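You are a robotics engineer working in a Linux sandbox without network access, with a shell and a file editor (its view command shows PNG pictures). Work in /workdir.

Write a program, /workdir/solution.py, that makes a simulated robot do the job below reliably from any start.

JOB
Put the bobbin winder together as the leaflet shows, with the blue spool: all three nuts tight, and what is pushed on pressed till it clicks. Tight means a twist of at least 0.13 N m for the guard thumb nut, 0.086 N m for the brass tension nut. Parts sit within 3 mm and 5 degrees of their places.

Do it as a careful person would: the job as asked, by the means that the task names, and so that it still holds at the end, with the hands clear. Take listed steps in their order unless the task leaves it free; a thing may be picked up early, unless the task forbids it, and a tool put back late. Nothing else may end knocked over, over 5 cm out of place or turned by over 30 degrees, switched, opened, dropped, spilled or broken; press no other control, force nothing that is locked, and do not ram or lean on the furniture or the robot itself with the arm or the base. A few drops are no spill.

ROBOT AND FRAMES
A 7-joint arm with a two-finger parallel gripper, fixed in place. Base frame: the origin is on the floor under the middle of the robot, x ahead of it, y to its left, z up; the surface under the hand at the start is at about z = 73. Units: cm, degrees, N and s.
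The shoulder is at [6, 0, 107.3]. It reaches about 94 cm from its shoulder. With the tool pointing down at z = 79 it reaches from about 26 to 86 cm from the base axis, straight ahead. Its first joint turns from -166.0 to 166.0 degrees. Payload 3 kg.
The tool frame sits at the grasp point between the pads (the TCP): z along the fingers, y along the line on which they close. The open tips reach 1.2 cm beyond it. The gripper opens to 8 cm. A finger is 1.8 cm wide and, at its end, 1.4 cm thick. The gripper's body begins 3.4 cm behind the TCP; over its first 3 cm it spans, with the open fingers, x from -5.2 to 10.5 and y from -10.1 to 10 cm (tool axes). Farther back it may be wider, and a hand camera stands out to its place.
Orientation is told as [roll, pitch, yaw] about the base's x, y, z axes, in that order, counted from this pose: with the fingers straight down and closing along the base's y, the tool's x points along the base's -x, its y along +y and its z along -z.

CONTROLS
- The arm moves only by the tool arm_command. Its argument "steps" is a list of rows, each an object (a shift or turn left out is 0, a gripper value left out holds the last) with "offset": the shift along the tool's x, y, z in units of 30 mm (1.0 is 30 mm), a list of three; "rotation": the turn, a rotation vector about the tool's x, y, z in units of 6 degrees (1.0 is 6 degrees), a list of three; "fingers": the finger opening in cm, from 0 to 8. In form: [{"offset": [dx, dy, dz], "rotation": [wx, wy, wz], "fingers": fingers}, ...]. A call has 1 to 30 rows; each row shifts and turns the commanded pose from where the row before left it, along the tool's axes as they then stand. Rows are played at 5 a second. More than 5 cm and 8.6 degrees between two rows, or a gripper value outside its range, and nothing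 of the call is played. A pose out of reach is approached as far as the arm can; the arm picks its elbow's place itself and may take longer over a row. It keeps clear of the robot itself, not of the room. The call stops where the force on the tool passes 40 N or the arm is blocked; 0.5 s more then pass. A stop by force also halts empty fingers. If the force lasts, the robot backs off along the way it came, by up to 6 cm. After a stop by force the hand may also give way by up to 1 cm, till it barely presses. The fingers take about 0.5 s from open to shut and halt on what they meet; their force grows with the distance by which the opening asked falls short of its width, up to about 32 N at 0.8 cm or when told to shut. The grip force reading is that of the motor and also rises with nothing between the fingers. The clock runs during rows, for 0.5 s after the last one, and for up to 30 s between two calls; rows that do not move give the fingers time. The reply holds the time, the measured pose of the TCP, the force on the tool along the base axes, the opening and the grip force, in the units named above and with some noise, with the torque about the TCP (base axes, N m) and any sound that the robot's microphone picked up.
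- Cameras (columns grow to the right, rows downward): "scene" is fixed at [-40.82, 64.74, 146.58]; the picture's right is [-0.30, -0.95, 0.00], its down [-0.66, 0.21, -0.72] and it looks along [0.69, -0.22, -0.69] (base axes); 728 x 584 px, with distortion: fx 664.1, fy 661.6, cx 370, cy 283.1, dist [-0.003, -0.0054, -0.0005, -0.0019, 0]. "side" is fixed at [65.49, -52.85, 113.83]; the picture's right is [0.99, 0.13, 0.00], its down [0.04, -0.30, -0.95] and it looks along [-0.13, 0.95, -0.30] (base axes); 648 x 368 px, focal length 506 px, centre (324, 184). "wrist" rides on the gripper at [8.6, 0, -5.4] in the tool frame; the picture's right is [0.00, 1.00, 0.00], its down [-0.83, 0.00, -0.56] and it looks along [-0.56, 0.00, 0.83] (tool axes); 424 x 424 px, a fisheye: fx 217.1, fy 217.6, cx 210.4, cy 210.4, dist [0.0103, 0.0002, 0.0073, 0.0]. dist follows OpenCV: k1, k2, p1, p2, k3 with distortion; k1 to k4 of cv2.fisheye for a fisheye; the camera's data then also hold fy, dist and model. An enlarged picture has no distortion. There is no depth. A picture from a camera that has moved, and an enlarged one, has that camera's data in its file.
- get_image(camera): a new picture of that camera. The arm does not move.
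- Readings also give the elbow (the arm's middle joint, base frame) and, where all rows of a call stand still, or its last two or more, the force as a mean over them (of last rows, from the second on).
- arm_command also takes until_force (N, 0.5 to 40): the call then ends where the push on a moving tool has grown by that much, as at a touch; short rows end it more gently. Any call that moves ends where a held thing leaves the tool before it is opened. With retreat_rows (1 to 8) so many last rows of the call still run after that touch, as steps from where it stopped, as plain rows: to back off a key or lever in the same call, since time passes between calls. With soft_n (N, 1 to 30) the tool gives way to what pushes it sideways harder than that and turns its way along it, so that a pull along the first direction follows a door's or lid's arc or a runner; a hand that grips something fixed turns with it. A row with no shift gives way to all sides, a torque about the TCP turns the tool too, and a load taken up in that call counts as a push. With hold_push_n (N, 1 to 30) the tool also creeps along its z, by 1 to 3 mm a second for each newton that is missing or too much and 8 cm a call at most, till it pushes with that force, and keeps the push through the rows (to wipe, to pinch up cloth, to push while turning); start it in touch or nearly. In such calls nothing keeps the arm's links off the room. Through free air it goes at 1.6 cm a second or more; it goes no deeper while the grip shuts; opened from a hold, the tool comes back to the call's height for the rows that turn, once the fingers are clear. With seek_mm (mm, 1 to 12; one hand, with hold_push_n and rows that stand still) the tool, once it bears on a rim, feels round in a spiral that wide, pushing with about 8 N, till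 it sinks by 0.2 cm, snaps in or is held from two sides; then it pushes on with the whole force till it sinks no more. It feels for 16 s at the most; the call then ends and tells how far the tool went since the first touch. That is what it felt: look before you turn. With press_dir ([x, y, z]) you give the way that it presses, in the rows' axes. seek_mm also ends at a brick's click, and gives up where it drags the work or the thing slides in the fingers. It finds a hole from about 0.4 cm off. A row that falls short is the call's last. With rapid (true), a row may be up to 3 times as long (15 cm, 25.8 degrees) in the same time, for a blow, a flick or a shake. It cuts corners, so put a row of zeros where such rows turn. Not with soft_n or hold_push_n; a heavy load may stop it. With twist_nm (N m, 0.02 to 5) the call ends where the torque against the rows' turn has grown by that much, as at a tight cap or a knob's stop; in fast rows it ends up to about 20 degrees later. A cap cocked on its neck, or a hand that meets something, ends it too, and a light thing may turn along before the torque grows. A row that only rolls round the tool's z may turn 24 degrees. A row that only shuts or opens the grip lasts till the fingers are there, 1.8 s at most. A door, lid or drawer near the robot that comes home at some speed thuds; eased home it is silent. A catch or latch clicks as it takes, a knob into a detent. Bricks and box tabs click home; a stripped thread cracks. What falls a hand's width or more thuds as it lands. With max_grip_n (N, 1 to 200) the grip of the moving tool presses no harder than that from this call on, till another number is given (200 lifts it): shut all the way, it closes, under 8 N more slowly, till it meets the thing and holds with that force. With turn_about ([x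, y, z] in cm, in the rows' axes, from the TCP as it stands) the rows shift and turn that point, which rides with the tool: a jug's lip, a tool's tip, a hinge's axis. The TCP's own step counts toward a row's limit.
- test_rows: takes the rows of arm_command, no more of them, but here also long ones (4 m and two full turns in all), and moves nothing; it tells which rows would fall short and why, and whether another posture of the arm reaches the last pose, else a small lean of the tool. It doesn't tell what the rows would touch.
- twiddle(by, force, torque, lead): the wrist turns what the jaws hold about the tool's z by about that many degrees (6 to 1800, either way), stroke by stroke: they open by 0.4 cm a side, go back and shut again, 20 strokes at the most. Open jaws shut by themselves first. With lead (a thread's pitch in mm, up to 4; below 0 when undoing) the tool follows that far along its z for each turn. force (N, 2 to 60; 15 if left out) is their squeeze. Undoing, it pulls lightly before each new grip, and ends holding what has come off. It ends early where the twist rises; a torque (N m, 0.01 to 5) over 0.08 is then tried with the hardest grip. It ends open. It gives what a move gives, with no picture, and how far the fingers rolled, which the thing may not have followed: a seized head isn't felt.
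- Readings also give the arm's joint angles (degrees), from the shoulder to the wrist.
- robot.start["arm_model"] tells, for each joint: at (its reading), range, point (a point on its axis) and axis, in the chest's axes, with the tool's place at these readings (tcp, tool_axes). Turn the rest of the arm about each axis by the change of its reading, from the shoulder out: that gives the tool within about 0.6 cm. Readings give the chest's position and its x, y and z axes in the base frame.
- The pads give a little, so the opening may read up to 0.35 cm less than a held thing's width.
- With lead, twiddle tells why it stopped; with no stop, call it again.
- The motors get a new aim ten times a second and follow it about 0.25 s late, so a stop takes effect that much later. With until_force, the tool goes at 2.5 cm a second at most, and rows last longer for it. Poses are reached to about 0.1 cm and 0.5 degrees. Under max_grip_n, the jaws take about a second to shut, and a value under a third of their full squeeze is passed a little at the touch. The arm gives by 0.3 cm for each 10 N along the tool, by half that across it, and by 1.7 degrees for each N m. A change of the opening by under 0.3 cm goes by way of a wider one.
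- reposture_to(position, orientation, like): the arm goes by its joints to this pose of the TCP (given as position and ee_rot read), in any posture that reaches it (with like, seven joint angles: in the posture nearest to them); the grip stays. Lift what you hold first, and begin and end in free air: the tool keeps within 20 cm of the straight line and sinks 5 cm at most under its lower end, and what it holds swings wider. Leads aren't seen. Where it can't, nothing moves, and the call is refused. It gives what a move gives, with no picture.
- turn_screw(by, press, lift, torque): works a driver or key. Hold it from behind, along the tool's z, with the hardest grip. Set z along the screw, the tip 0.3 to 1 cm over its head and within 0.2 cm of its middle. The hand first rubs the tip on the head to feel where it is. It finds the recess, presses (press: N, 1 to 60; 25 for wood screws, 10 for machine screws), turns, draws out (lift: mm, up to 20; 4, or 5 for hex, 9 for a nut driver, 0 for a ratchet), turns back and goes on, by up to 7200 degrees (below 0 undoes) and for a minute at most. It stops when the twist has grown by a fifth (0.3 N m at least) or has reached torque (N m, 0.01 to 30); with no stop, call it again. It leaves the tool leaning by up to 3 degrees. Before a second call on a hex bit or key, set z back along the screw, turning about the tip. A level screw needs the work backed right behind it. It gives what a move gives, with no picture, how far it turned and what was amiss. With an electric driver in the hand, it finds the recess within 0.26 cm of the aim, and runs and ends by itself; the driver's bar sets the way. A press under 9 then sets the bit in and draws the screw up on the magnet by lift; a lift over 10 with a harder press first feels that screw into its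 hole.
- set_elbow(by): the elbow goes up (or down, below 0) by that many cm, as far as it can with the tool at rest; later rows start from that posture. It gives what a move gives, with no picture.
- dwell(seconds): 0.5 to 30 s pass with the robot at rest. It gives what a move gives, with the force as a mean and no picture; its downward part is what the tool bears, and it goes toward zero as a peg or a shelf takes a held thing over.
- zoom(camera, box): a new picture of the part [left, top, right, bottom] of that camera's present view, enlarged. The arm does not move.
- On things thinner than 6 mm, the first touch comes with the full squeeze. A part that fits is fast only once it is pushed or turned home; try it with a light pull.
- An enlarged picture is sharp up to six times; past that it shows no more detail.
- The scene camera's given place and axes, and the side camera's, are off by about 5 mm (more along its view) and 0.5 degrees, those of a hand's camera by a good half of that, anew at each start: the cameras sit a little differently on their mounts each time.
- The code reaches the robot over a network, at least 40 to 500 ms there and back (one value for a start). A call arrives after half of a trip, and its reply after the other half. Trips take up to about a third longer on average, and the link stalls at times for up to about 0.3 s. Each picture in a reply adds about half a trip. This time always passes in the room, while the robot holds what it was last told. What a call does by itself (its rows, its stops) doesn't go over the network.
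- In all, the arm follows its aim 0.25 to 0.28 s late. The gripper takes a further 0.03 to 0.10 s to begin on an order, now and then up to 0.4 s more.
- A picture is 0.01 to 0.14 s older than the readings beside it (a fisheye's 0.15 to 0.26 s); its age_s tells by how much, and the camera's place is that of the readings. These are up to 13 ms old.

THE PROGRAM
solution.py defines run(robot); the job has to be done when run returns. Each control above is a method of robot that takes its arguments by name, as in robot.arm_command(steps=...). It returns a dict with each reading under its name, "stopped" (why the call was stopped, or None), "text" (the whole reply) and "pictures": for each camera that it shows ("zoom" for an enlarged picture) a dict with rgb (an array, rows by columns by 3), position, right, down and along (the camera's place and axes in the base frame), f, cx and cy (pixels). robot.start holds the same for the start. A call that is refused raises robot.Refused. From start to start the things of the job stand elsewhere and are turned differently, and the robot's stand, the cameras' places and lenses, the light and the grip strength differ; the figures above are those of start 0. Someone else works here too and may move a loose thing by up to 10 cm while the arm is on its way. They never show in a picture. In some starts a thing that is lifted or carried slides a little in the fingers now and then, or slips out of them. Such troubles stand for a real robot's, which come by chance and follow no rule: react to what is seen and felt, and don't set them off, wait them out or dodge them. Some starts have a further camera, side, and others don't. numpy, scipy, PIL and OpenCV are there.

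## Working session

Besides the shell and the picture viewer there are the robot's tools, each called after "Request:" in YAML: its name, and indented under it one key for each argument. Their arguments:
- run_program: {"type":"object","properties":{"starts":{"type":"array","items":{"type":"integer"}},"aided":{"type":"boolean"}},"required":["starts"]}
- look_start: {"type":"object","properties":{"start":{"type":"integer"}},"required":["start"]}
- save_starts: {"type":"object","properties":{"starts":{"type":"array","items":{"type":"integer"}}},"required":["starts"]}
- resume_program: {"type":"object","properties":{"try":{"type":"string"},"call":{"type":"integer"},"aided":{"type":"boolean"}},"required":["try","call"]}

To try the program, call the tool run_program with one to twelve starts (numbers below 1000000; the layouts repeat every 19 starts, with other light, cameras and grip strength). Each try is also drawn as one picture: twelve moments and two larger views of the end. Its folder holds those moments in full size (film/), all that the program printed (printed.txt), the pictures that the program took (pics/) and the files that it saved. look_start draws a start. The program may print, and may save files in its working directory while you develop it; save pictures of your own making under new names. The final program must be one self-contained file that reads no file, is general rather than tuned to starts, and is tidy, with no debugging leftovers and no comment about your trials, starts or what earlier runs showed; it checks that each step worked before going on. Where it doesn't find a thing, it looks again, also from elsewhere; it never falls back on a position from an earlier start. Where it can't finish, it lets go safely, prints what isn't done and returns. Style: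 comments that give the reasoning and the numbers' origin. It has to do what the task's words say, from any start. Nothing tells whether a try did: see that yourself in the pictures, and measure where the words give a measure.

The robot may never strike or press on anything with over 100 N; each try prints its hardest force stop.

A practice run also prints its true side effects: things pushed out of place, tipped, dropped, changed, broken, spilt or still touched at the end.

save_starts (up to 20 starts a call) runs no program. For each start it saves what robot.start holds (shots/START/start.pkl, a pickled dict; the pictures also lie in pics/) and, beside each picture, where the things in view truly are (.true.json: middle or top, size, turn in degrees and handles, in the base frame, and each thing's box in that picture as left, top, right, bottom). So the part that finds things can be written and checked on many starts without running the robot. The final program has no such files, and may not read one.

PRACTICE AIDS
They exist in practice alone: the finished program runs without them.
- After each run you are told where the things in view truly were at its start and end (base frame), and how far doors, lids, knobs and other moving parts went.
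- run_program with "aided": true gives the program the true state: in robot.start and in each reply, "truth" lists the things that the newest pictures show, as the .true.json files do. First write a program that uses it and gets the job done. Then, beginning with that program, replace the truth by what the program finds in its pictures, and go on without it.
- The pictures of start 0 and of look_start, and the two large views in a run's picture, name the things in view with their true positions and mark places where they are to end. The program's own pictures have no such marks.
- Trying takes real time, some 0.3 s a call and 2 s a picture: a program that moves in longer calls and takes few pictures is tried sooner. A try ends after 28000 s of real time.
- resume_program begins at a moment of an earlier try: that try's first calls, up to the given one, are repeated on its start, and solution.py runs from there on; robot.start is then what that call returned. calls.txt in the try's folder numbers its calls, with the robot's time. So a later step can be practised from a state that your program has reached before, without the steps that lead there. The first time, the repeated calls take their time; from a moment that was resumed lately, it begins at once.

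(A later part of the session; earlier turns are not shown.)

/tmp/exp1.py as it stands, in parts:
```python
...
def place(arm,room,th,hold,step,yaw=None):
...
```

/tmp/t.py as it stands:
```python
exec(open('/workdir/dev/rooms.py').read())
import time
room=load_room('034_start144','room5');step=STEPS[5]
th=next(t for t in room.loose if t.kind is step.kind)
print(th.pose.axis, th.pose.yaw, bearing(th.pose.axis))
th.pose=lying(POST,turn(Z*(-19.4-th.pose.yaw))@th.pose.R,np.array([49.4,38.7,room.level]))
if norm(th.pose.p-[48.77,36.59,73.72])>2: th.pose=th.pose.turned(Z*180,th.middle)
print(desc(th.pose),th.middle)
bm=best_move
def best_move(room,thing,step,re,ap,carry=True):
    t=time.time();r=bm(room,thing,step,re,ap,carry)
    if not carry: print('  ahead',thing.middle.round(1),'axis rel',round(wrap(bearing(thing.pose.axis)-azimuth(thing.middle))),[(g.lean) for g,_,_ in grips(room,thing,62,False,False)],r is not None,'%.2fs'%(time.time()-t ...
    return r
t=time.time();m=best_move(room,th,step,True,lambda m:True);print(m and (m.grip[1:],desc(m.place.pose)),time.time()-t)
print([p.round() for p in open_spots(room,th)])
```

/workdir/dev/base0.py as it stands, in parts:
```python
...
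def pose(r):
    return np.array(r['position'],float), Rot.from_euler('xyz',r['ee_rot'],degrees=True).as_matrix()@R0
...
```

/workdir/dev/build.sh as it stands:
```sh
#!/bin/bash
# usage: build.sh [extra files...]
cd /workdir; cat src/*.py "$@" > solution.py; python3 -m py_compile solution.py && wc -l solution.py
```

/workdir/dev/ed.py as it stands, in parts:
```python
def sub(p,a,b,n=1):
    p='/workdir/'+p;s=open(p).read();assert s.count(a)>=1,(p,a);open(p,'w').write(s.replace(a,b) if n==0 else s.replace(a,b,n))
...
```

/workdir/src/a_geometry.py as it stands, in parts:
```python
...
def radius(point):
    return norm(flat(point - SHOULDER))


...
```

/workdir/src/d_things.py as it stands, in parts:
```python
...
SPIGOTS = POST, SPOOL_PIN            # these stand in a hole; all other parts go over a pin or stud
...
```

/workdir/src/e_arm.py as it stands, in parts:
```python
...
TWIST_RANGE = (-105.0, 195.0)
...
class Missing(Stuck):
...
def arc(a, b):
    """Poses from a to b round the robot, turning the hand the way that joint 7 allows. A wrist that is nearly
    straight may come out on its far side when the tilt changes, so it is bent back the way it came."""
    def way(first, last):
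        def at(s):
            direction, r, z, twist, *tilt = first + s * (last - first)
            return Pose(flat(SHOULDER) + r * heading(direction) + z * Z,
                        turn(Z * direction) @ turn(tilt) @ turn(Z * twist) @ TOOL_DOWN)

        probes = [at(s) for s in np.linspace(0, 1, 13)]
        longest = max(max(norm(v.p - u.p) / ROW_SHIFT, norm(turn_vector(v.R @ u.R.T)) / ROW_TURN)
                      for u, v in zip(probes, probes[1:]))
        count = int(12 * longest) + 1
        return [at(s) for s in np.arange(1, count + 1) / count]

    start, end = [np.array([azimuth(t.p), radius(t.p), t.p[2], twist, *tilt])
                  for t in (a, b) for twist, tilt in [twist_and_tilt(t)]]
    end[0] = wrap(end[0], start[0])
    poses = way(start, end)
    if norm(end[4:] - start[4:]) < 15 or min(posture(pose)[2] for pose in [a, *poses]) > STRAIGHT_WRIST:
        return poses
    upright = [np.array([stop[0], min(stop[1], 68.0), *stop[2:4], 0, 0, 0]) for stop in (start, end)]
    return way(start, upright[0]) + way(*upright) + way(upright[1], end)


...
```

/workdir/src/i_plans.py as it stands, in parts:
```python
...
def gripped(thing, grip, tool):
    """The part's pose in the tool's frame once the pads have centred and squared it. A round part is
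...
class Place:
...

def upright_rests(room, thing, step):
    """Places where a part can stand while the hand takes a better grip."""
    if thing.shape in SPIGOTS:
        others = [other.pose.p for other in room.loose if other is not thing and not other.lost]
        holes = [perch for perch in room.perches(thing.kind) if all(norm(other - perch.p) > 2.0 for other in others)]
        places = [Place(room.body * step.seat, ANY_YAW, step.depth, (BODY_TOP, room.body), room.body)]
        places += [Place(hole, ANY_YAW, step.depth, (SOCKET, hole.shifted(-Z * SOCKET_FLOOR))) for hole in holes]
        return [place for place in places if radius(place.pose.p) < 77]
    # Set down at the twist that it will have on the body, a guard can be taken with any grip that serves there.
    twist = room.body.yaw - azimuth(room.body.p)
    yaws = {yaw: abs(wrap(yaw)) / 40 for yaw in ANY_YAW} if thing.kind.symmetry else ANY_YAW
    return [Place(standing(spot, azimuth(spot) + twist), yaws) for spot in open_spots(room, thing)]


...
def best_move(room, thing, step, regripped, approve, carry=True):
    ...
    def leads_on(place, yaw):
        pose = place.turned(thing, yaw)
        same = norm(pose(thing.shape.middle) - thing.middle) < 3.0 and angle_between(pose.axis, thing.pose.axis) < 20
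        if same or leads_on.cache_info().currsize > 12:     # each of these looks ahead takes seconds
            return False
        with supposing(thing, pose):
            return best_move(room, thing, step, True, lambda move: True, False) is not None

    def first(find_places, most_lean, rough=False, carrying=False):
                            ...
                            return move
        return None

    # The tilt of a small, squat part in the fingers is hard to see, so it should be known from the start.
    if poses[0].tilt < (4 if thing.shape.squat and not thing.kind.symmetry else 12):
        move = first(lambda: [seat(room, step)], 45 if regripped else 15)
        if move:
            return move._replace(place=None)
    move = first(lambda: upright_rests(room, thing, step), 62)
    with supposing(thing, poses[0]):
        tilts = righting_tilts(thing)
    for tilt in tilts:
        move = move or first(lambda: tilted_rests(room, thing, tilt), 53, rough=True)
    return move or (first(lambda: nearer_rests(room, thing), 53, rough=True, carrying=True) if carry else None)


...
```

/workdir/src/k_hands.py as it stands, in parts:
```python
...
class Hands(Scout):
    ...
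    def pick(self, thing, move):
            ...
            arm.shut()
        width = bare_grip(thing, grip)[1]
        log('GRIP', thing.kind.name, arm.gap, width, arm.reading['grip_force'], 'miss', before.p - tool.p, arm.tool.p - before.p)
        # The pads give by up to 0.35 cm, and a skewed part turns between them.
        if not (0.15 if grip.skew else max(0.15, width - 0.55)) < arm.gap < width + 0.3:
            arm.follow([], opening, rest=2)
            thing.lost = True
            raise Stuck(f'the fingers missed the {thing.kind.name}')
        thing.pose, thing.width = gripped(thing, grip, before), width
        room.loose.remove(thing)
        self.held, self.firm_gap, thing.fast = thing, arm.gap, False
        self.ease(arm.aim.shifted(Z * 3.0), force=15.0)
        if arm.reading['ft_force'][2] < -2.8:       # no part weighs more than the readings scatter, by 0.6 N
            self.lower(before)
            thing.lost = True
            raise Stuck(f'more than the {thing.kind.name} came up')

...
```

```bash
cd /workdir; cat src/l_job.py
```

```text
# ----------------------------------------------------------------------------------------------
# The job.
# ----------------------------------------------------------------------------------------------

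PITCH = 0.1         # the nuts' lead: they sink 0.62 cm in 6.2 turns
ATTEMPTS = 20       # for each step, counting the times that a part is set down for a better grip


class Fitter(Hands):

    def press(self, home):
        """Pushes harder and harder till the part clicks; the snaps take 3 to 14 N. Returns the last push."""
        last = 0.0
        for force in (4.0, 7.0, 10.0, 13.0, 16.0, 20.0):
            for _ in range(4):
                if self.arm.clicked:
                    return last
                before, last = self.height(home), force
                self.push(home, force, soft_n=2.0)
                if before - self.height(home) < 0.12:
                    break
        return last

    def free_twists(self, nut, home):
        """The ends of the widest turn that the hand has room for over a nut."""
        hand = np.vstack([HAND, finger_skin(nut.kind.width + RELEASE) - 0.3 * Z])
        twists = np.arange(-100, 191, 10)
        free = [self.room.clearance(self.over(nut, home, twist, 0.0)(hand), [nut], 0.5) > 0.25 for twist in twists]
        runs = [[twist for twist, _ in run]
                for room, run in itertools.groupby(zip(twists, free), lambda pair: pair[1]) if room]
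        widest = max(runs, key=len, default=[0])
        if widest[-1] - widest[0] < 80:
            raise Stuck('there is no room to turn the nut')
        return widest[0], widest[-1]

    @staticmethod
    def over(nut, home, twist, height):
        return hand_pose(home(Z * (height + nut.kind.tips + TIP)), azimuth(home.p) + twist)

    def screw(self, nut, home, torque):
        """Runs a nut down stroke by stroke, with the hand centred on the stud, and tightens it."""
        arm, (last, first) = self.arm, self.free_twists(nut, home)
        height = max(0.0, home.local(nut.pose.p)[2] - 0.1)

        def twist():
            return wrap(arm.tool.yaw - 180 - azimuth(home.p), (first + last) / 2)

        def regrip():
            arm.follow([], nut.kind.width + RELEASE, rest=1)
            arm.line(self.over(nut, home, twist(), height))
            arm.roll(twist() - first)
            self.ease(self.over(nut, home, first, height), rest=1)
            arm.shut(1)
            if abs(arm.gap - nut.kind.width) > 0.55:
                raise Stuck('the nut is not on its stud')

        turned = 0.0
        while turned < 10 * 360:
            regrip()
            stopped = arm.roll(first - last, twist_nm=0.05)
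            log('STROKE', turned, twist(), height, arm.reading['wrist_torque'], stopped)
            turned += max(first - twist(), 30.0)
            height = max(0.0, height - PITCH * (first - twist()) / 360)
            if stopped and twist() - last < 80:
                regrip()
            if stopped and self.tighten(torque):
                break
        else:
            nut.flip()      # its thread only catches from the collar's side
            raise Stuck('the nut does not get tight')
        arm.follow([], nut.kind.width + RELEASE, rest=2)

    def tighten(self, torque):
        """Turns on in steps of 5 degrees, each worth about 0.04 N m, till the wrist has felt well over the
        torque asked for. One reading scatters by 0.04 N m, so means are taken. Weak fingers slip before
        that, and then the hardest that they turned counts. Says False if the nut still runs free."""
        felt, hardest = [], 0.0
        while len(felt) < (16 if hardest > 0.05 else 10) and hardest < torque + 0.07:
            self.arm.roll(5.0)
            felt.append(self.arm.reading['wrist_torque'][2])
            hardest = max(hardest, sum(felt[-3:]) / 3)
        log('TIGHTEN', felt)
        return hardest >= torque + 0.07 or np.convolve(felt, np.ones(5) / 5).max() > torque + 0.02

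    def see_seat(self, thing, step, home):
        """How far a part that was let go stands above its seat. Raises Stuck if it isn't on its pin at all."""
        shape, twins = thing.shape, self.room.twins(thing)
        TAG[0] = 'seat'
        view = self.look(home(shape.middle), shape.size + 1.2, [thing, *twins])
        starts = [home.shifted(home.axis * height) for height in np.arange(0, step.depth + step.short + 0.2, 0.3)]
        starts += [self.room.body * twin.pose for twin in twins if shape is DISC]
        mark, pose = best_fit([view], shape, starts, (0.03, 0.03, 1.0, 1e-3, 1e-3, 20.0), 0.2)
        log('SEAT', thing.kind.name, home.local(pose.p), wrap(pose.yaw - home.yaw), mark)
        thing.pose, thing.lost = pose, mark < SEEN or home.local(pose.p)[2] < -0.25     # that is the disc under it
        if thing.lost:
            raise Stuck(f'the {thing.kind.name} is not on its pin')
        return home.local(pose.p)[2]

    def see_closely(self, thing, height, half, starts, freedom, reach=0.2):
        """Measures a part on the winder from two sides, by pictures round the point at a height on its
        axis. Returns the pictures."""
        point, views, skip = thing.pose(Z * height), [], [thing, *self.room.twins(thing)]
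        for twist in (0, 90):
            self.face(point, 18.0, twist, skip=skip)
            TAG[0] = 'close'
            views.append(self.look(point, half, skip))
        thing.pose = best_fit(views, thing.shape, starts, freedom, reach)[1]
        log('NOTE close', thing.kind.name, desc(thing.pose), [round(agreement([v], thing.shape, thing.pose)[0], 2) for v in views])
        return views

    def seek_on_pin(self, thing, step):
        """A part that is lost near its pin may have fallen onto it, where the search takes it for a fitting."""
        last, home, length, shape = thing.pose, self.room.body * step.seat, step.depth + step.short, thing.shape
        starts = [home.shifted(Z * height) for height in np.arange(0, length, 0.3)]
        starts += [start.turned(tilt * heading(a), home(Z * length))        # cocked on the tip, or in the mouth
                   for start in starts[-3::2] for tilt in (10, 20) for a in range(0, 360, 45)]
        starts += [self.room.body * twin.pose for twin in self.room.twins(thing) if shape is DISC]
        thing.pose, freedom = home, (0.1, 0.1, 1.0, 10.0, 10.0, 20.0)
        with contextlib.suppress(NoRoom):
            views = self.see_closely(thing, shape.middle[2] + length / 2, shape.size + length / 2 + 0.5,
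                                     starts, freedom, min(0.17 * shape.size, 0.6))
            thing.pose = climbed(views, thing.kind, thing.pose, freedom)
            mark = np.mean([agreement([view], shape, thing.pose)[0] for view in views])
            log('NOTE climbed', desc(thing.pose), mark)
            thing.lost = mark < 0.55 or thing.pose.p[2] < home.p[2] - 0.25      # the bare fittings give up to 0.46
        if thing.lost:
            thing.pose = last

    def square(self, post, home):
        """Turns the post in its hole till its eye faces as the leaflet shows."""
        arm, room, freedom = self.arm, self.room, (0.1, 0.1, 0.1, 1e-3, 1e-3, 20.0)
        for tries_left in (3, 2, 1, 0):
            views = self.see_closely(post, 3.3, 2.5, [post.pose], freedom)
            # The eye's outline changes little with its turn, so a single fit stops early.
            fits = [fit(views, POST, post.pose.turned(Z * by), freedom, 0.2) for by in range(-8, 9, 2)]
            post.pose = max(fits, key=lambda pose: agreement(views, POST, pose)[0])
            wrong = wrap(post.pose.yaw - room.body.yaw, 0.0, 180.0)
            log('NOTE post off by', wrong)
            if abs(wrong) < (2.0 if tries_left else 3.5):
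                return
            _, tool, opening = next(grips(room, post, 45, False, False), [None] * 3)
            if tool is None or not tries_left:
                raise Stuck('the guide post does not face the right way')
            self.go(tool.shifted(Z * 4.5), opening)
            self.ease(tool, rest=1)
            arm.shut(1)
            arm.line(arm.aim.turned(-Z * wrong, home.p), twist_nm=0.2, rest=2)
            self.push(home, 4.0, 4, soft_n=2.0)
            arm.follow([], post.width + RELEASE, rest=2)
            self.ease(arm.aim.shifted(Z * 4.5), 1.5)
            post.pose = post.pose.turned(-Z * wrong)

    def mount(self, step):
        arm, thing = self.arm, self.held
        arm.clicked = False
        home = self.thread(seat(self.room, step), step.caught, 0.0 if step.short else -0.3)
        if not step.clicks and (step.torque or self.height(home) > 0.25):
            self.push(home, 4.0, soft_n=2.0)
        if thing.shape is SPOOL and 0.18 < self.height(home) < 0.6:     # a knock may have levered its pin up
            self.push(home, 13.0, soft_n=2.0)
            self.push(home, 4.0, soft_n=2.0)
        self.let_go(self.press(home) if step.clicks else 0.0)
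        thing.fast = arm.clicked
        self.finish(thing, step, home * Pose(-Z * step.short))

    def screw_on(self, nut, step):
        """Goes back to a nut whose thread has caught."""
        home = self.room.body * step.seat
        tool = self.over(nut, home, self.free_twists(nut, home)[1], home.local(nut.pose.p)[2])
        self.go(tool.shifted(Z * 4.5), nut.kind.width + RELEASE)
        self.ease(tool, rest=1)
        self.finish(nut, step, home)

    def finish(self, thing, step, home):
        """With the fingers open round a part on its pin: tightens a nut, backs off and checks the result."""
        if step.torque:
            self.screw(thing, home, step.torque)
            thing.fast = True
        self.ease(self.arm.aim.shifted(Z * 4.5), 1.5, rest=4)
        if abs(self.see_seat(thing, step, home)) > 0.2:
            raise Stuck(f'the {thing.kind.name} is not down on its seat')
        if step.clicks and not thing.fast:
            if thing.kind.reversible:   # it slid home without a snap, which it only has at its foot
                thing.flip()
                thing.either_way = False
            raise Stuck(f'the {thing.kind.name} did not click')
        if thing.shape is POST:
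            self.square(thing, home)
        if thing.shape is SPOOL_PIN:    # three parts go over its tip, 9 cm up, so its lean matters
            self.see_closely(thing, 4.7, 5.0, [thing.pose], (0.3, 0.3, 0.1, 3.0, 3.0, 1e-3))
        self.room.fix(thing, step)

    def within_range(self, move):
        """Whether the robot itself finds the poses of a move."""
        legs = self.route(move.tool.shifted(Z * 10))
        onward = arc(move.tool.shifted(Z * 10), move.there.shifted(Z * 8))
        return legs is not None and self.arm.reaches([*sum(legs, []), move.tool]) and \
            self.arm.reaches([*sum(legs, [])[3::4], *onward[3::4], move.there])

    def seated(self, thing, step, within=0.2):
        """Whether a part that is out of the fingers sits on its seat, or `within` some cm of it."""
        home, symmetry = self.room.body * step.seat, thing.kind.symmetry
        tilt = min(thing.pose.tilt, 180 - thing.pose.tilt) if thing.kind.reversible else thing.pose.tilt
        return (norm(thing.middle - home(thing.shape.middle)) < within and tilt < 15 * within
                and not (symmetry and abs(wrap(thing.pose.yaw - home.yaw, 0.0, 360 / symmetry)) > 3.0))

    def do(self, step):
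        def approve(move):      # what has failed twice would fail again
            alike = sum(norm(move.tool.p - tool.p) < 1.0 and norm(turn_vector(move.tool.R @ tool.R.T)) < 30
                        for tool in tried)
            return alike < 2 and self.within_range(move)

        regripped, baffled, tried = False, False, []
        for attempts_left in range(ATTEMPTS)[::-1]:
            try:
                lost = [thing for thing in self.room.loose
                        if thing.kind is step.kind and thing.lost and thing.pose is not None]
                if lost:
                    self.check_body()
                for thing in lost:
                    if norm(flat(thing.middle - self.room.body(step.seat.p))) < 8.0:
                        self.seek_on_pin(thing, step)
                thing = self.find(step.kind)
                if self.seated(thing, step) and (thing.fast or not (step.clicks or step.torque)):
                    return self.room.fix(thing, step)
                if step.torque and self.seated(thing, step, 0.45):      # a pull would lift the winder
                    return self.screw_on(thing, step)
                move = best_move(self.room, thing, step, regripped, approve)
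                if move is None:
                    if baffled:
                        self.nudge(thing)
                    baffled, tried, thing.lost = True, [], True     # so that it is looked at afresh
                    raise Stuck(f'there is no way to take the {step.kind.name} as it lies')
                log('MOVE', step.kind.name, desc(move.pose), 'r', radius(move.pose.p), move.grip.way.band, tuple(move.grip)[1:], move.place and desc(move.place.pose))
                tried.append(move.tool)
                self.pick(thing, move)
                if move.place is None:
                    return self.mount(step)
                self.set_down(move.place, move.grip.rough)
                regripped, thing.lost = True, move.grip.rough
            except Stuck as why:
                log('STUCK', why)
                print(f'An attempt at the {step.kind.name} failed: {why}.')
                self.recover()
                if isinstance(why, Missing) or not attempts_left:
                    raise
        raise Stuck(f'the {step.kind.name} never came to lie so that it could be fitted')

    def recover(self):
        """Leaves the hand empty and off the work after an attempt that failed."""
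        arm = self.arm
        arm.follow([], rest=3)
        if self.held:
            self.put_aside()
        elif arm.reading['grip_force'] > 5.0:
            arm.follow([], arm.gap + 1.0, rest=2)

    def park(self):
        """Takes the hand up and back from the table."""
        direction = azimuth(self.arm.tool.p)
        self.go(hand_pose(flat(SHOULDER) + 50 * heading(direction) + Z * (self.room.level + 32), direction), 8.0)


def run(robot):
    fitter, done = Fitter(robot), 0
    try:
        fitter.survey()
        for step in STEPS:
            save_state(fitter, done)
            fitter.do(step)
            done += 1
        print('The bobbin winder is put together.')
    except Stuck as why:
        print(f'Stopped because {why}. Not fitted: ' + ', '.join(step.kind.name for step in STEPS[done:]) + '.')
    with contextlib.suppress(Stuck):
        fitter.park()
```

```bash
cd /workdir; cp -r src dev/old/src_034; cat > /tmp/e.py <<'EOF'
exec(open('/workdir/dev/ed.py').read())
sub('src/e_arm.py',"""    upright = [np.array([stop[0], min(stop[1], 68.0), *stop[2:4], 0, 0, 0]) for stop in (start, end)]
""","""    upright = [np.array([direction, min(r, 68.0), z, np.clip(twist, *TWIST_RANGE), 0, 0, 0])
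               for direction, r, z, twist in (start[:4], end[:4])]
""")
sub('src/i_plans.py','''def upright_rests(room, thing, step):
    """Places where a part can stand while the hand takes a better grip."""''','''def upright_rests(room, thing, step, farthest=77.0):
    """Places where a part can stand while the hand takes a better grip. Past 77 cm, the hand has to lean."""''')
sub('src/i_plans.py',"if radius(place.pose.p) < 77]","if radius(place.pose.p) < farthest]")
sub('src/i_plans.py',"currsize > 12:     # each of these looks ahead takes seconds","currsize > 36:     # each of these looks ahead may take seconds")
sub('src/i_plans.py',"""    move = first(lambda: upright_rests(room, thing, step), 62)
""","""    move = first(lambda: upright_rests(room, thing, step), 62)
    if thing.shape in SPIGOTS and poses[0].tilt > 45:       # even a socket at arm's length is better than the ground
        move = move or first(lambda: upright_rests(room, thing, step, np.inf), 62)
""")
sub('src/k_hands.py',"""        thing.pose, thing.width = gripped(thing, grip, before), width
""","""        if thing.kind.symmetry == 1 and arm.gap < grip.way.width + 0.1:     # the guard has swung square
            grip = grip._replace(skew=0)
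        thing.pose, thing.width = gripped(thing, grip, before), width
""")
EOF
python3 /tmp/e.py; dev/build.sh dev/hooks.py; timeout 500 python3 /tmp/t.py; cat dev/plantest.py | head -60
```

```text
2772 solution.py
[ 0.513 -0.858 -0.014] 30.42845155658281 -59.11499447432014
[48.62 36.42 73.76] tilt 90.8 yaw 160.6 [49.4   38.7   73.728]
  ahead [49.4 38.3 73.7] axis rel -30 [] False 0.15s
  ahead [49.4 38.3 73.7] axis rel -15 [] False 0.12s
  ahead [45.1 42.5 73.7] axis rel -45 [] False 0.10s
  ahead [45.1 42.5 73.7] axis rel -30 [] False 0.09s
  ahead [45.1 42.5 73.7] axis rel -15 [] False 0.09s
  ahead [45.1 42.5 73.7] axis rel 15 [] False 0.09s
  ahead [52.3 32.7 73.7] axis rel 180 [-62, 62] True 0.13s
((True, np.float64(161.05655396909705), 0, 0, 0, 0), '[54.22 34.05 73.76] tilt 90.8 yaw -55.2') 1.2574405670166016
[array([49., 38., 73.]), array([45., 43., 73.]), array([52., 33., 73.]), array([55., 27., 73.]), array([61., 24., 73.]), array([46., 58., 74.]), array([68., 14., 74.]), array([32., 66., 74.]), array([74.,  9., 74.]), array([14., 65., 73.])]
exec(open('/workdir/dev/rooms.py').read())
import time
for s in map(int,sys.argv[1:]):
    room=load_room('rooms',str(s));out=[];t0=time.time()
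    for step in STEPS:
        th=next((t for t in room.loose if t.kind is step.kind and not t.lost),None);txt=''
        for n in range(4):
            if th is None: break
            plan=best_move(room,th,step,n>0,lambda m:True)
            if plan is None: txt+=' NOPLAN r%.0f tilt%.0f'%(radius(th.middle),th.pose.tilt);break
            th.pose,g,tool,place,there=plan;rough=g.rough;_,_,op=take(room,th,g)
            if abs(g.lean)>15 and not(th.shape is FELT and abs(g.lean)==35) or place or not(easy_twist(tool) and easy_twist(there)) or g.shift or g.skew or op<th.kind.width+1.2:
                txt+=' [r%.0f t%.0f L%d%s%s%s%s]'%(radius(th.middle),th.pose.tilt,g.lean,' sh%.1f'%g.shift if g.shift else '',(' sk%d'%g.skew if g.skew else '')+(' short' if g.short else ''),' narrow' if op<th.kind.width+1.2 else '',(' ->rest t%.0f'%place.pose.tilt if place else '')+('' if easy_twist(tool) and easy_twist(there) else ' TW %d %d'%(posture(tool)[1],posture(there)[1])))
            if place is None: break
            th.pose=there*tool.inverse()*th.pose if rough else standing(place.pose.p*(1,1,0)+Z*(place.pose.p[2] if place.pose.tilt<1 else room.ground(place.pose.p)),(there*gripped(th,g,tool)).yaw)
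        if txt: out.append(step.kind.name+txt)
        if th: room.loose.remove(th)
        m=Thing(step.kind,step.seat);room.mounted.append(m)
    print(s,'%.0fs'%(time.time()-t0),'seats r<=%.0f'%max(radius(room.body(st.seat.p)) for st in STEPS),'; '.join(out),flush=True)
```

```bash
cd /workdir; (timeout 560 python3 dev/plantest.py 0 1 2 3 4 5 6 7 8 9 > /tmp/p1.txt &  timeout 560 python3 dev/plantest.py 10 11 12 13 14 15 16 17 18 > /tmp/p2.txt; wait); cat /tmp/p1.txt /tmp/p2.txt
```

```text
0 2s seats r<=67 brass nut [r63 t33 L-35 ->rest t0]; blue spool [r60 t90 L45 ->rest t0]
1 2s seats r<=63 bobbin [r43 t27 L-35 ->rest t0]; blue spool [r61 t90 L45 ->rest t0 TW 32 224]
2 1s seats r<=54 drive wheel [r70 t11 L7 ->rest t0]; guide post [r67 t90 L-62 ->rest t0]
3 1s seats r<=63 
4 2s seats r<=63 drive wheel [r89 t0 L-45 ->rest t0]; guide post [r72 t90 L-62 ->rest t0]; bobbin [r85 t25 L-53 ->rest t0 TW 223 -34]
5 2s seats r<=64 wheel guard [r56 t0 L0 TW 12 -115]; guide post [r57 t90 L62 narrow ->rest t0 TW 106 195]; spring [r87 t0 L25 ->rest t0]; spool cap [r71 t19 L-45 ->rest t0]
6 1s seats r<=68 wheel guard [r83 t5 L15 sh-5.0 TW 61 -109]; guide post [r70 t90 L62 ->rest t0]
7 2s seats r<=62 guide post [r62 t90 L0 ->rest t90] [r57 t90 L-62 ->rest t0]; spring [r87 t0 L-35 ->rest t0]; blue spool [r78 t90 L45 ->rest t0]
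8 1s seats r<=64 wheel guard [r82 t0 L7 sh-2.5]; guide post [r58 t90 L0 ->rest t90] [r59 t90 L62 ->rest t0 TW 131 207]
9 1s seats r<=72 guide post [r85 t90 L-62 ->rest t0]
10 2s seats r<=60 guide post [r61 t90 L62 ->rest t0 TW 43 203]; spool cap [r53 t28 L-25 ->rest t0]
11 3s seats r<=75 wheel guard [r87 t0 L-35 sh-5.0 sk-15 ->rest t0]; guide post [r86 t90 L25 sk90 ->rest t90 TW 37 -106] [r71 t90 L-53 ->rest t0]; bobbin [r88 t0 L-35 ->rest t0]; spool cap [r81 t23 L35 ->rest t0]
12 1s seats r<=57 guide post [r62 t90 L62 ->rest t0 TW 44 204]
13 1s seats r<=64 guide post [r50 t90 L62 ->rest t0]
14 1s seats r<=70 thumb nut [r85 t41 L25 ->rest t28 TW 55 -116] [r66 t28 L-25 ->rest t0]
15 2s seats r<=75 wheel guard [r77 t6 L7 TW 3 -110]; speed knob [r62 t25 L-25 ->rest t0]; bobbin [r73 t27 L25 ->rest t0]; brass nut [r85 t0 L25 narrow ->rest t0]
16 2s seats r<=60 wheel guard [r59 t0 L0 TW -5 -107]; guide post [r45 t90 L62 ->rest t0 TW 0 195]
17 1s seats r<=77 guide post [r74 t90 L-62 ->rest t0]
18 1s seats r<=64 thumb nut [r66 t21 L15 ->rest t0]; guide post [r56 t90 L62 ->rest t0]
```

Request:
run_program:
  starts: [144,201,220]

```text
start 144: the program ran to its end; ended at 1544 s after 889 calls; force stops 0; side effects: none; picture: runs/035_start144/film.png
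truly, at the start (base frame, cm): bobbin winder body middle [60.1, 44.0, 77.1], turned 121.0 degrees; drive wheel middle [59.7, 18.1, 74.9], turned 13.0 degrees; wheel guard middle [89.2, 26.0, 74.7], turned 81.0 degrees; tension disc middle [35.6, 46.2, 74.8], turned -45.0 degrees; tension disc middle [31.3, 50.4, 74.8], turned -45.0 degrees; tension spring middle [24.5, 48.9, 73.7], turned -46.0 degrees; felt pad middle [35.2, 60.0, 74.8], turned -45.0 degrees; tall blue spool middle [41.0, 36.0, 75.6], turned 23.0 degrees; motor pulley middle [44.7, 31.7, 73.6], turned 93.0 degrees; guard thumb nut middle [74.7, 34.6, 73.6], turned 108.0 degrees; guard thumb nut middle [53.0, 24.8, 73.6], turned 53.0 degrees; empty bobbin middle [93.8, -0.6, 73.5], turned 91.0 degrees; speed knob middle [74.2, 15.4, 74.7], turned 103.0 degrees; thread guide post middle [90.5, 13.2, 74.4], turned 30.0 degrees; brass tension nut middle [23.0, 63.9, 74.4], turned 120.0 degrees; spool pin middle [41.6, 53.6, 78.6], turned -45.0 degrees
truly, at the end (base frame, cm): bobbin winder body middle [60.0, 44.0, 77.1], turned 121.0 degrees; drive wheel middle [54.4, 47.7, 79.3], turned 43.0 degrees; wheel guard middle [54.9, 46.9, 78.1], turned 121.0 degrees; tension disc middle [66.7, 41.1, 78.2], turned -83.0 degrees; tension disc middle [66.7, 41.0, 78.6], turned -104.0 degrees; tension spring middle [66.8, 41.1, 79.5], turned -16.0 degrees; felt pad middle [61.8, 35.2, 79.7], turned -72.0 degrees; tall blue spool middle [61.8, 35.1, 82.5], turned 8.0 degrees; motor pulley middle [56.2, 44.7, 78.0], turned -129.0 degrees; guard thumb nut middle [57.5, 42.5, 79.7], turned 34.0 degrees; guard thumb nut middle [52.3, 51.3, 79.7], turned 52.0 degrees; empty bobbin middle [54.4, 47.7, 80.6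], turned 43.0 degrees; speed knob middle [59.8, 52.6, 78.3], turned 134.0 degrees; thread guide post middle [63.7, 46.7, 79.7], turned 122.0 degrees; brass tension nut middle [66.7, 41.0, 80.8], turned 55.0 degrees; spool pin middle [61.8, 35.2, 81.9], turned -74.0 degrees
An attempt at the guide post failed: the guide post cannot be brought to its place as it is held.
An attempt at the guide post failed: the guide post cannot be brought to its place as it is held.
An attempt at the guide post failed: the guide post cannot be brought to its place as it is held.
The bobbin winder is put together.

start 201: the program ran to its end; ended at 1715 s after 949 calls; force stops 0; side effects: none; picture: runs/035_start201/film.png
truly, at the start (base frame, cm): bobbin winder body middle [60.1, 44.0, 77.1], turned 121.0 degrees; drive wheel middle [59.7, 18.1, 74.9], turned 13.0 degrees; wheel guard middle [89.2, 26.0, 74.7], turned 81.0 degrees; tension disc middle [35.6, 46.2, 74.8], turned -45.0 degrees; tension disc middle [31.3, 50.4, 74.8], turned -45.0 degrees; tension spring middle [24.5, 48.9, 73.7], turned -46.0 degrees; felt pad middle [35.2, 60.0, 74.8], turned -45.0 degrees; tall blue spool middle [41.0, 36.0, 75.6], turned 23.0 degrees; motor pulley middle [44.7, 31.7, 73.6], turned 93.0 degrees; guard thumb nut middle [74.7, 34.6, 73.6], turned 108.0 degrees; guard thumb nut middle [53.0, 24.8, 73.6], turned 53.0 degrees; empty bobbin middle [93.8, -0.6, 73.5], turned 91.0 degrees; speed knob middle [74.2, 15.4, 74.7], turned 103.0 degrees; thread guide post middle [90.5, 13.2, 74.4], turned 30.0 degrees; brass tension nut middle [23.0, 63.9, 74.4], turned 120.0 degrees; spool pin middle [41.6, 53.6, 78.6], turned -45.0 degrees
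truly, at the end (base frame, cm): bobbin winder body middle [60.1, 43.8, 77.1], turned 120.0 degrees; drive wheel middle [54.5, 47.5, 79.3], turned 43.0 degrees; wheel guard middle [55.0, 46.6, 78.1], turned 120.0 degrees; tension disc middle [66.8, 40.9, 78.2], turned -37.0 degrees; tension disc middle [66.8, 40.7, 78.6], turned -105.0 degrees; tension spring middle [66.8, 40.8, 79.5], turned -16.0 degrees; felt pad middle [61.9, 34.9, 79.7], turned -74.0 degrees; tall blue spool middle [61.9, 34.9, 82.5], turned 57.0 degrees; motor pulley middle [56.3, 44.4, 78.0], turned 123.0 degrees; guard thumb nut middle [57.6, 42.3, 79.7], turned 35.0 degrees; guard thumb nut middle [52.4, 51.1, 79.7], turned 50.0 degrees; empty bobbin middle [54.5, 47.5, 80.6], turned 40.0 degrees; speed knob middle [59.9, 52.4, 78.3], turned 134.0 degrees; thread guide post middle [63.8, 46.5, 79.7], turned 121.0 degrees; brass tension nut middle [66.8, 40.8, 80.8], turned 47.0 degrees; spool pin middle [61.9, 34.9, 81.9], turned -75.0 degrees
An attempt at the motor pulley failed: the hand did not get through (stopped in row 5: the force on the tool changed by as much as was asked; the commanded pose now lies on the row's line, as far along as the tool got).
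An attempt at the motor pulley failed: the hand did not get through (stopped in row 5: the force on the tool changed by as much as was asked; the commanded pose now lies on the row's line, as far along as the tool got).
An attempt at the motor pulley failed: the hand did not get through (stopped in row 4: the force on the tool changed by as much as was asked; the commanded pose now lies on the row's line, as far along as the tool got).
An attempt at the motor pulley failed: the hand did not get through (stopped in row 4: the force on the tool changed by as much as was asked; the commanded pose now lies on the row's line, as far along as the tool got).
An attempt at the wheel guard failed: the wheel guard cannot be brought to its place as it is held.
An attempt at the guide post failed: the guide post cannot be brought to its place as it is held.
An attempt at the guide post failed: the guide post cannot be brought to its place as it is held.
The bobbin winder is put together.

start 220: the program ran to its end; ended at 1419 s after 837 calls; force stops 0; side effects: none; picture: runs/035_start220/film.png
truly, at the start (base frame, cm): bobbin winder body middle [60.1, 44.0, 77.1], turned 121.0 degrees; drive wheel middle [59.7, 18.1, 74.9], turned 13.0 degrees; wheel guard middle [89.2, 26.0, 74.7], turned 81.0 degrees; tension disc middle [35.6, 46.2, 74.8], turned -45.0 degrees; tension disc middle [31.3, 50.4, 74.8], turned -45.0 degrees; tension spring middle [24.5, 48.9, 73.7], turned -46.0 degrees; felt pad middle [35.2, 60.0, 74.8], turned -45.0 degrees; tall blue spool middle [41.0, 36.0, 75.6], turned 23.0 degrees; motor pulley middle [44.7, 31.7, 73.6], turned 93.0 degrees; guard thumb nut middle [74.7, 34.6, 73.6], turned 108.0 degrees; guard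 thumb nut middle [53.0, 24.8, 73.6], turned 53.0 degrees; empty bobbin middle [93.8, -0.6, 73.5], turned 91.0 degrees; speed knob middle [74.2, 15.4, 74.7], turned 103.0 degrees; thread guide post middle [90.5, 13.2, 74.4], turned 30.0 degrees; brass tension nut middle [23.0, 63.9, 74.4], turned 120.0 degrees; spool pin middle [41.6, 53.6, 78.6], turned -45.0 degrees
truly, at the end (base frame, cm): bobbin winder body middle [60.0, 44.0, 77.1], turned 121.0 degrees; drive wheel middle [54.3, 47.7, 79.3], turned 43.0 degrees; wheel guard middle [54.9, 46.9, 78.1], turned 121.0 degrees; tension disc middle [66.8, 41.0, 78.2], turned -81.0 degrees; tension disc middle [66.7, 41.0, 78.6], turned -105.0 degrees; tension spring middle [66.7, 41.1, 79.5], turned -22.0 degrees; felt pad middle [61.8, 35.2, 79.7], turned -74.0 degrees; tall blue spool middle [61.8, 35.2, 82.5], turned 9.0 degrees; guard thumb nut middle [57.4, 42.5, 79.7], turned 32.0 degrees; guard thumb nut middle [52.2, 51.3, 79.7], turned 60.0 degrees; empty bobbin middle [54.3, 47.7, 80.6], turned 45.0 degrees; speed knob middle [59.8, 52.6, 78.3], turned 134.0 degrees; thread guide post middle [63.6, 46.7, 79.7], turned 121.0 degrees; brass tension nut middle [66.7, 41.0, 80.8], turned 48.0 degrees; spool pin middle [61.8, 35.2, 81.9], turned -75.0 degrees; spool cap middle [61.8, 35.2, 85.9], turned 115.0 degrees
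An attempt at the wheel guard failed: the wheel guard cannot be brought to its place as it is held.
An attempt at the guide post failed: the guide post cannot be brought to its place as it is held.
The bobbin winder is put together.
```

```bash
cd /workdir; grep -n -v "STROKE\|^GO\|PUSH" runs/035_start201/log.txt | cut -c1-190 | awk '/motor pulley/ && !s {s=NR} s && NR<s+90' | head -120
```

```text
92:SEED [44.79 31.67 74.07] 1.3 [('motor pulley', 0.88, 0), ('brass nut', 0.51, 1), ('tension disc', 0.13, 0)]
93:   #79 t=191 mv {'steps': 13} f=8.00 [38.62, 32.67, 87.31] [0.0, 0.1, 45.7] F [0.1, -0.5, 0.1] gap 8.01 0.0 ['mean force: [-0.27, -0.12, -0.06]']
94:   #80 look seed [41.19 35.87 74.07] 4.85
95:SEED [41.19 35.87 74.07] 2.8 [('blue spool', 0.87, 0), ('green spool', 0.34, 0), ('drive wheel', 0.14, 1)]
96:   #81 t=198 mv {'steps': 14} f=8.00 [33.53, 42.63, 87.85] [-0.1, 0.3, 57.5] F [-0.4, 0.2, 0.6] gap 8.01 0.1 ['mean force: [0.04, 0.2, 0.23]']
97:   #82 look seed [35.49 46.07 74.07] 3.62
98:SEED [35.49 46.07 74.07] 1.6 [('tension disc', 0.81, 0), ('bobbin', 0.31, 1), ('spool cap', 0.21, 0)]
99:   #83 t=202 mv {'steps': 13} f=8.00 [29.93, 46.89, 87.63] [0.0, -0.2, 63.5] F [-0.5, 0.2, 0.9] gap 8.01 0.0 ['mean force: [-0.15, 0.16, 0.02]']
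100:   #84 look seed [31.29 50.57 74.07] 3.75
101:SEED [31.29 50.57 74.07] 1.7 [('tension disc', 0.77, 0), ('bobbin', 0.3, 1), ('spool cap', 0.26, 0)]
102:   #85 t=208 mv {'steps': 13} f=8.00 [23.59, 45.22, 87.64] [-0.1, 0.0, 69.0] F [0.4, 0.3, -0.5] gap 8.01 0.1 ['mean force: [-0.11, -0.15, 0.15]']
103:   #86 look seed [24.69 49.07 74.07] 3.5
104:SEED [24.69 49.07 74.07] 1.3 [('spring', 0.76, 0), ('tension disc', 0.45, 0), ('bobbin', 0.35, 0)]
105:   #87 t=214 mv {'steps': 15} f=8.00 [22.37, 59.97, 87.62] [-0.1, -0.1, 75.4] F [0.6, -0.3, -1.0] gap 8.01 0.0 ['mean force: [0.0, 0.43, -0.1]']
106:   #88 look seed [22.89 64.07 74.07] 3.82
107:SEED [22.89 64.07 74.07] 1.8 [('brass nut', 0.79, 0)]
108:   #89 t=219 mv {'steps': 14} f=8.00 [34.15, 56.4, 87.5] [0.2, 0.0, 64.0] F [-0.2, 0.1, -0.6] gap 8.01 0.0 ['mean force: [0.25, -0.05, -0.02]']
109:   #90 look seed [35.49 60.17 74.07] 4.72
110:SEED [35.49 60.17 74.07] 2.7 [('felt pad', 0.64, 0), ('speed knob', 0.23, 91)]
111:   #91 t=225 mv {'steps': 13} f=8.00 [39.82, 50.27, 87.65] [0.2, -0.1, 56.3] F [-0.4, -0.5, 0.4] gap 8.01 0.0 ['mean force: [0.28, -0.23, -0.03]']
112:   #92 look seed [41.79 53.87 74.07] 3.7
113:SEED [41.79 53.87 74.07] 1.7 [('spool pin', 0.58, 1), ('guide post', 0.38, 0), ('thumb nut', 0.18, 0)]
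114:   #93 t=232 mv {'steps': 15} f=8.00 [47.36, 65.24, 87.3] [-0.1, 0.0, 58.0] F [-0.8, 0.2, -0.5] gap 8.01 0.1 ['mean force: [0.22, 0.23, 0.17]']
115:   #94 look seed [48.99 68.87 74.07] 4.01
116:SEED [48.99 68.87 74.07] 2.0 [('spool cap', 0.78, 23), ('bobbin', 0.37, 0), ('felt pad', 0.13, 19)]
117:   #95 t=237 mv {'steps': 14} f=8.00 [37.93, 68.25, 87.82] [0.0, 0.0, 64.9] F [0.0, -0.1, 0.7] gap 8.01 0.1 ['mean force: [-0.28, 0.16, -0.03]']
118:   #96 look seed [39.39 71.87 74.07] 6.5
119:SEED [39.39 71.87 74.07] 4.5 [('green spool', 0.75, 1), ('blue spool', 0.08, 1)]
120:   #97 t=245 mv {'steps': 30} f=8.00 [86.62, -0.83, 86.36] [0.0, -12.0, -0.3] F [0.1, -0.4, 0.0] gap 8.01 0.0 ['mean force: [-0.06, -0.23, 0.09]']
121:   #98 t=246 mv {'steps': 2}  [86.75, -1.09, 86.59] [0.0, -12.0, -0.3] F [-0.1, -0.6, -0.1] gap 8.01 0.0 
122:   #99 look seed [93.39 -0.73 74.07] 3.9
123:SEED [93.39 -0.73 74.07] 1.9 [('bobbin', 0.85, 0), ('thumb nut', 0.58, 0), ('tension disc', 0.52, 0)]
124:   #100 t=252 mv {'steps': 21} f=8.00 [75.78, 39.81, 86.8] [0.1, -11.9, 30.3] F [0.2, 0.9, -0.5] gap 8.01 0.1 ['mean force: [-0.26, 0.1, 0.16]']
125:   #101 look seed [81.09 43.67 74.07] 9.0
126:SEED [81.09 43.67 74.07] 8.2 [('spool pin', 0.45, 94), ('guide post', 0.45, 90), ('spring', 0.23, 89)]
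127:   #102 t=262 mv {'steps': 30} f=8.00 [78.94, 44.35, 87.93] [0.0, 25.1, 174.8] F [0.3, 1.0, 0.4] gap 8.01 0.1 ['mean force: [-0.03, -0.07, -0.07]']
128:   #103 look seed [81.09 43.67 74.07] 9.0
129:SEED [81.09 43.67 74.07] 8.2 [('spool pin', 0.47, 90), ('guide post', 0.39, 90), ('spring', 0.35, 0)]
130:   #104 t=272 mv {'steps': 28} f=8.00 [65.29, 55.5, 86.55] [0.0, -11.8, 43.3] F [-0.8, -0.4, -0.6] gap 8.01 0.2 ['mean force: [-0.04, -0.04, 0.0]']
131:   #105 look seed [69.99 60.47 74.07] 9.0
132:SEED [69.99 60.47 74.07] 24.1 [('guide post', 0.46, 89), ('spool pin', 0.42, 95), ('drive wheel', 0.35, 135)]
133:   #106 t=282 mv {'steps': 30} f=8.00 [68.09, 59.45, 88.06] [0.0, 25.0, -141.4] F [0.3, -0.1, -0.3] gap 8.01 0.1 ['mean force: [-0.11, 0.1, -0.33]']
134:   #107 t=283 mv {'steps': 3}  [68.11, 59.44, 87.96] [0.0, 25.0, -141.4] F [0.2, 0.4, -0.2] gap 8.01 0.0 ['mean force: [0.27, 0.04, -0.15]']
135:   #108 look seed [69.99 60.47 74.07] 9.0
136:SEED [69.99 60.47 74.07] 24.1 [('guide post', 0.37, 89), ('spool pin', 0.32, 94), ('tension disc', 0.32, 0)]
137:   #109 t=294 mv {'steps': 30} f=8.00 [39.54, 49.35, 87.62] [0.0, 0.1, 55.7] F [-0.2, -0.5, -0.2] gap 8.01 0.0 ['mean force: [-0.2, -0.01, 0.0]']
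138:   #110 t=295 mv {'steps': 2}  [39.47, 49.27, 87.65] [0.0, 0.1, 55.7] F [0.2, 0.1, 0.0] gap 8.01 0.0 
139:   #111 look seed [41.49 52.67 74.07] 3.5
140:SEED [41.49 52.67 74.07] 1.2 [('guide post', 0.24, 90), ('tension disc', 0.23, 1), ('thumb nut', 0.17, 0)]
141:   #112 t=303 mv {'steps': 17} f=8.00 [61.98, 61.37, 86.66] [0.0, -12.2, 47.9] F [-0.5, 0.0, 0.3] gap 8.01 0.0 ['mean force: [0.47, 0.17, 0.14]']
142:   #113 look seed [66.09 66.47 74.07] 9.0
143:SEED [66.09 66.47 74.07] 19.0 [('spool pin', 0.46, 94), ('guide post', 0.45, 89), ('bobbin', 0.33, 0)]
144:   #114 t=309 mv {'steps': 15} f=8.00 [64.14, 55.0, 90.98] [0.1, -12.1, 78.0] F [0.0, -0.5, -0.1] gap 8.01 0.0 ['mean force: [0.05, -0.21, 0.14]']
145:   #115 look seed [66.09 66.47 74.07] 9.0
146:SEED [66.09 66.47 74.07] 19.0 [('guide post', 0.46, 90), ('spool pin', 0.45, 91), ('tension disc', 0.34, 0)]
147:   #116 t=317 mv {'steps': 16} f=8.00 [67.71, 51.68, 86.42] [-0.2, -12.0, 40.3] F [-0.4, -0.3, 0.0] gap 8.01 0.1 ['mean force: [0.05, -0.11, -0.14]']
148:   #117 look seed [72.69 56.27 74.07] 3.75
149:SEED [72.69 56.27 74.07] 1.7 [('guide post', 0.42, 90), ('spool pin', 0.34, 94), ('tension disc', 0.34, 0)]
150:   #118 t=326 mv {'steps': 30} f=8.00 [70.55, 55.41, 88.04] [0.1, 25.0, -145.1] F [-0.9, 0.6, -0.4] gap 8.01 0.1 ['mean force: [-0.13, 0.01, -0.09]']
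151:   #119 t=327 mv {'steps': 3}  [70.69, 55.35, 88.04] [0.1, 25.1, -144.6] F [0.0, -0.9, -0.2] gap 8.01 0.0 ['mean force: [-0.34, -0.09, 0.0]']
152:   #120 look seed [72.69 56.27 74.07] 3.75
153:SEED [72.69 56.27 74.07] 1.7 [('spool pin', 0.35, 94), ('guide post', 0.29, 88), ('tension disc', 0.29, 0)]
154:   #121 t=337 mv {'steps': 30} f=8.00 [72.46, 44.71, 86.59] [0.0, -12.4, 34.0] F [0.2, 0.0, 0.0] gap 8.01 0.0 ['mean force: [-0.09, 0.02, 0.16]']
155:   #122 t=338 mv {'steps': 4}  [72.49, 44.69, 86.49] [0.1, -11.6, 34.0] F [-0.5, 1.0, 0.0] gap 8.01 0.1 ['mean force: [-0.25, 0.22, -0.04]']
156:   #123 look seed [77.79 48.77 74.07] 4.68
157:SEED [77.79 48.77 74.07] 2.7 [('guide post', 0.37, 90), ('spring', 0.35, 0), ('spool pin', 0.31, 95)]
158:   #124 t=347 mv {'steps': 30} f=8.00 [75.66, 49.12, 88.04] [-0.1, 24.9, 179.1] F [0.0, 0.8, -0.9] gap 8.01 0.1 ['mean force: [0.0, 0.12, 0.07]']
159:   #125 look seed [77.79 48.77 74.07] 4.68
160:SEED [77.79 48.77 74.07] 2.7 [('guide post', 0.39, 90), ('tension disc', 0.35, 0), ('spool pin', 0.32, 94)]
161:STEP 0 drive wheel call 125 t 347.0 cpu 100.62
162:   #126 test True [59.66 18.09 75.46]
163:   #127 test True [54.42 47.66 79.92]
164:MOVE drive wheel [59.65 18.07 73.01] tilt 0.5 yaw 92.3 r 56.61 (1.0, 2.6) (False, np.int64(150), 0, 0, 0, 0) None
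165:   #128 t=356 mv {'steps': 27} f=3.00 [59.89, 18.09, 85.41] [-0.2, 0.3, 60.2] F [0.6, -0.2, -0.4] gap 3.04 0.0 ['mean force: [-0.06, 0.03, 0.14]']
166:   #129 look pick [59.66 18.08 74.96] 4.13
167:MEASURE drive wheel [59.63 18.08 73.07] tilt 0.0 yaw 92.3 moved [-0.02  0.    0.06] 0.8
168:   #130 t=357 mv {'steps': 1} f=3.00 [59.76, 18.12, 85.39] [-0.2, 0.3, 60.2] F [0.5, -0.8, -0.3] gap 3.04 0.1 
169:   #131 t=361 mv {'steps': 8, 'until_force': 6.0}  [59.45, 18.09, 80.0] [0.0, -0.1, 60.2] F [-1.0, -0.5, 0.6] gap 3.04 0.1 ['mean force: [-0.07, -0.04, -0.07]']
170:   #132 look pick [59.63 18.08 75.02] 4.13
171:MEASURE drive wheel [59.6  18.05 73.07] tilt 0.0 yaw 92.3 moved [-0.03 -0.02 -0.  ] 0.81
172:   #133 t=362 mv {'steps': 1} f=3.00 [59.58, 18.05, 80.01] [0.0, -0.1, 60.2] F [-0.6, -0.8, -0.5] gap 3.04 0.0 
173:   #134 t=364 mv {'steps': 3, 'until_force': 6.0}  [59.62, 18.1, 76.98] [0.0, -0.1, 59.7] F [-0.1, 0.7, -0.2] gap 3.04 0.0 
174:   #135 t=365 mv {'steps': 4, 'until_force': 6.0}  [59.62, 17.97, 75.6] [0.0, -0.1, 59.7] F [-0.1, 0.3, 0.6] gap 3.04 0.1 
175:   #136 t=366 mv {'steps': 2} f=0.00 [59.61, 17.97, 75.59] [0.0, -0.1, 59.7] F [-0.1, -0.3, -0.3] gap 1.31 35.9 ['mean force: [0.02, 0.16, 0.17]']
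176:GRIP drive wheel 1.31 1.4 35.9 miss [ 0.02 -0.08  0.08] [-0.01  0.   -0.01]
177:   #137 t=368 mv {'steps': 4, 'until_force': 15.0}  [59.6, 17.95, 78.55] [0.0, -0.1, 59.7] F [0.1, 0.0, -0.6] gap 1.31 36.1 
178:   #138 test True [54.42 47.6  80.  ]
179:   #139 t=373 mv {'steps': 20}  [54.34, 47.63, 85.24] [0.4, -0.1, 90.4] F [0.5, 0.2, -0.6] gap 1.31 36.2 ['mean force: [-0.07, 0.19, -0.3]']
180:   #140 look body [54.42 47.66 77.47] 9.0
181:BODY [-0.   -0.03 -0.  ] -0.04 0.77 379
```

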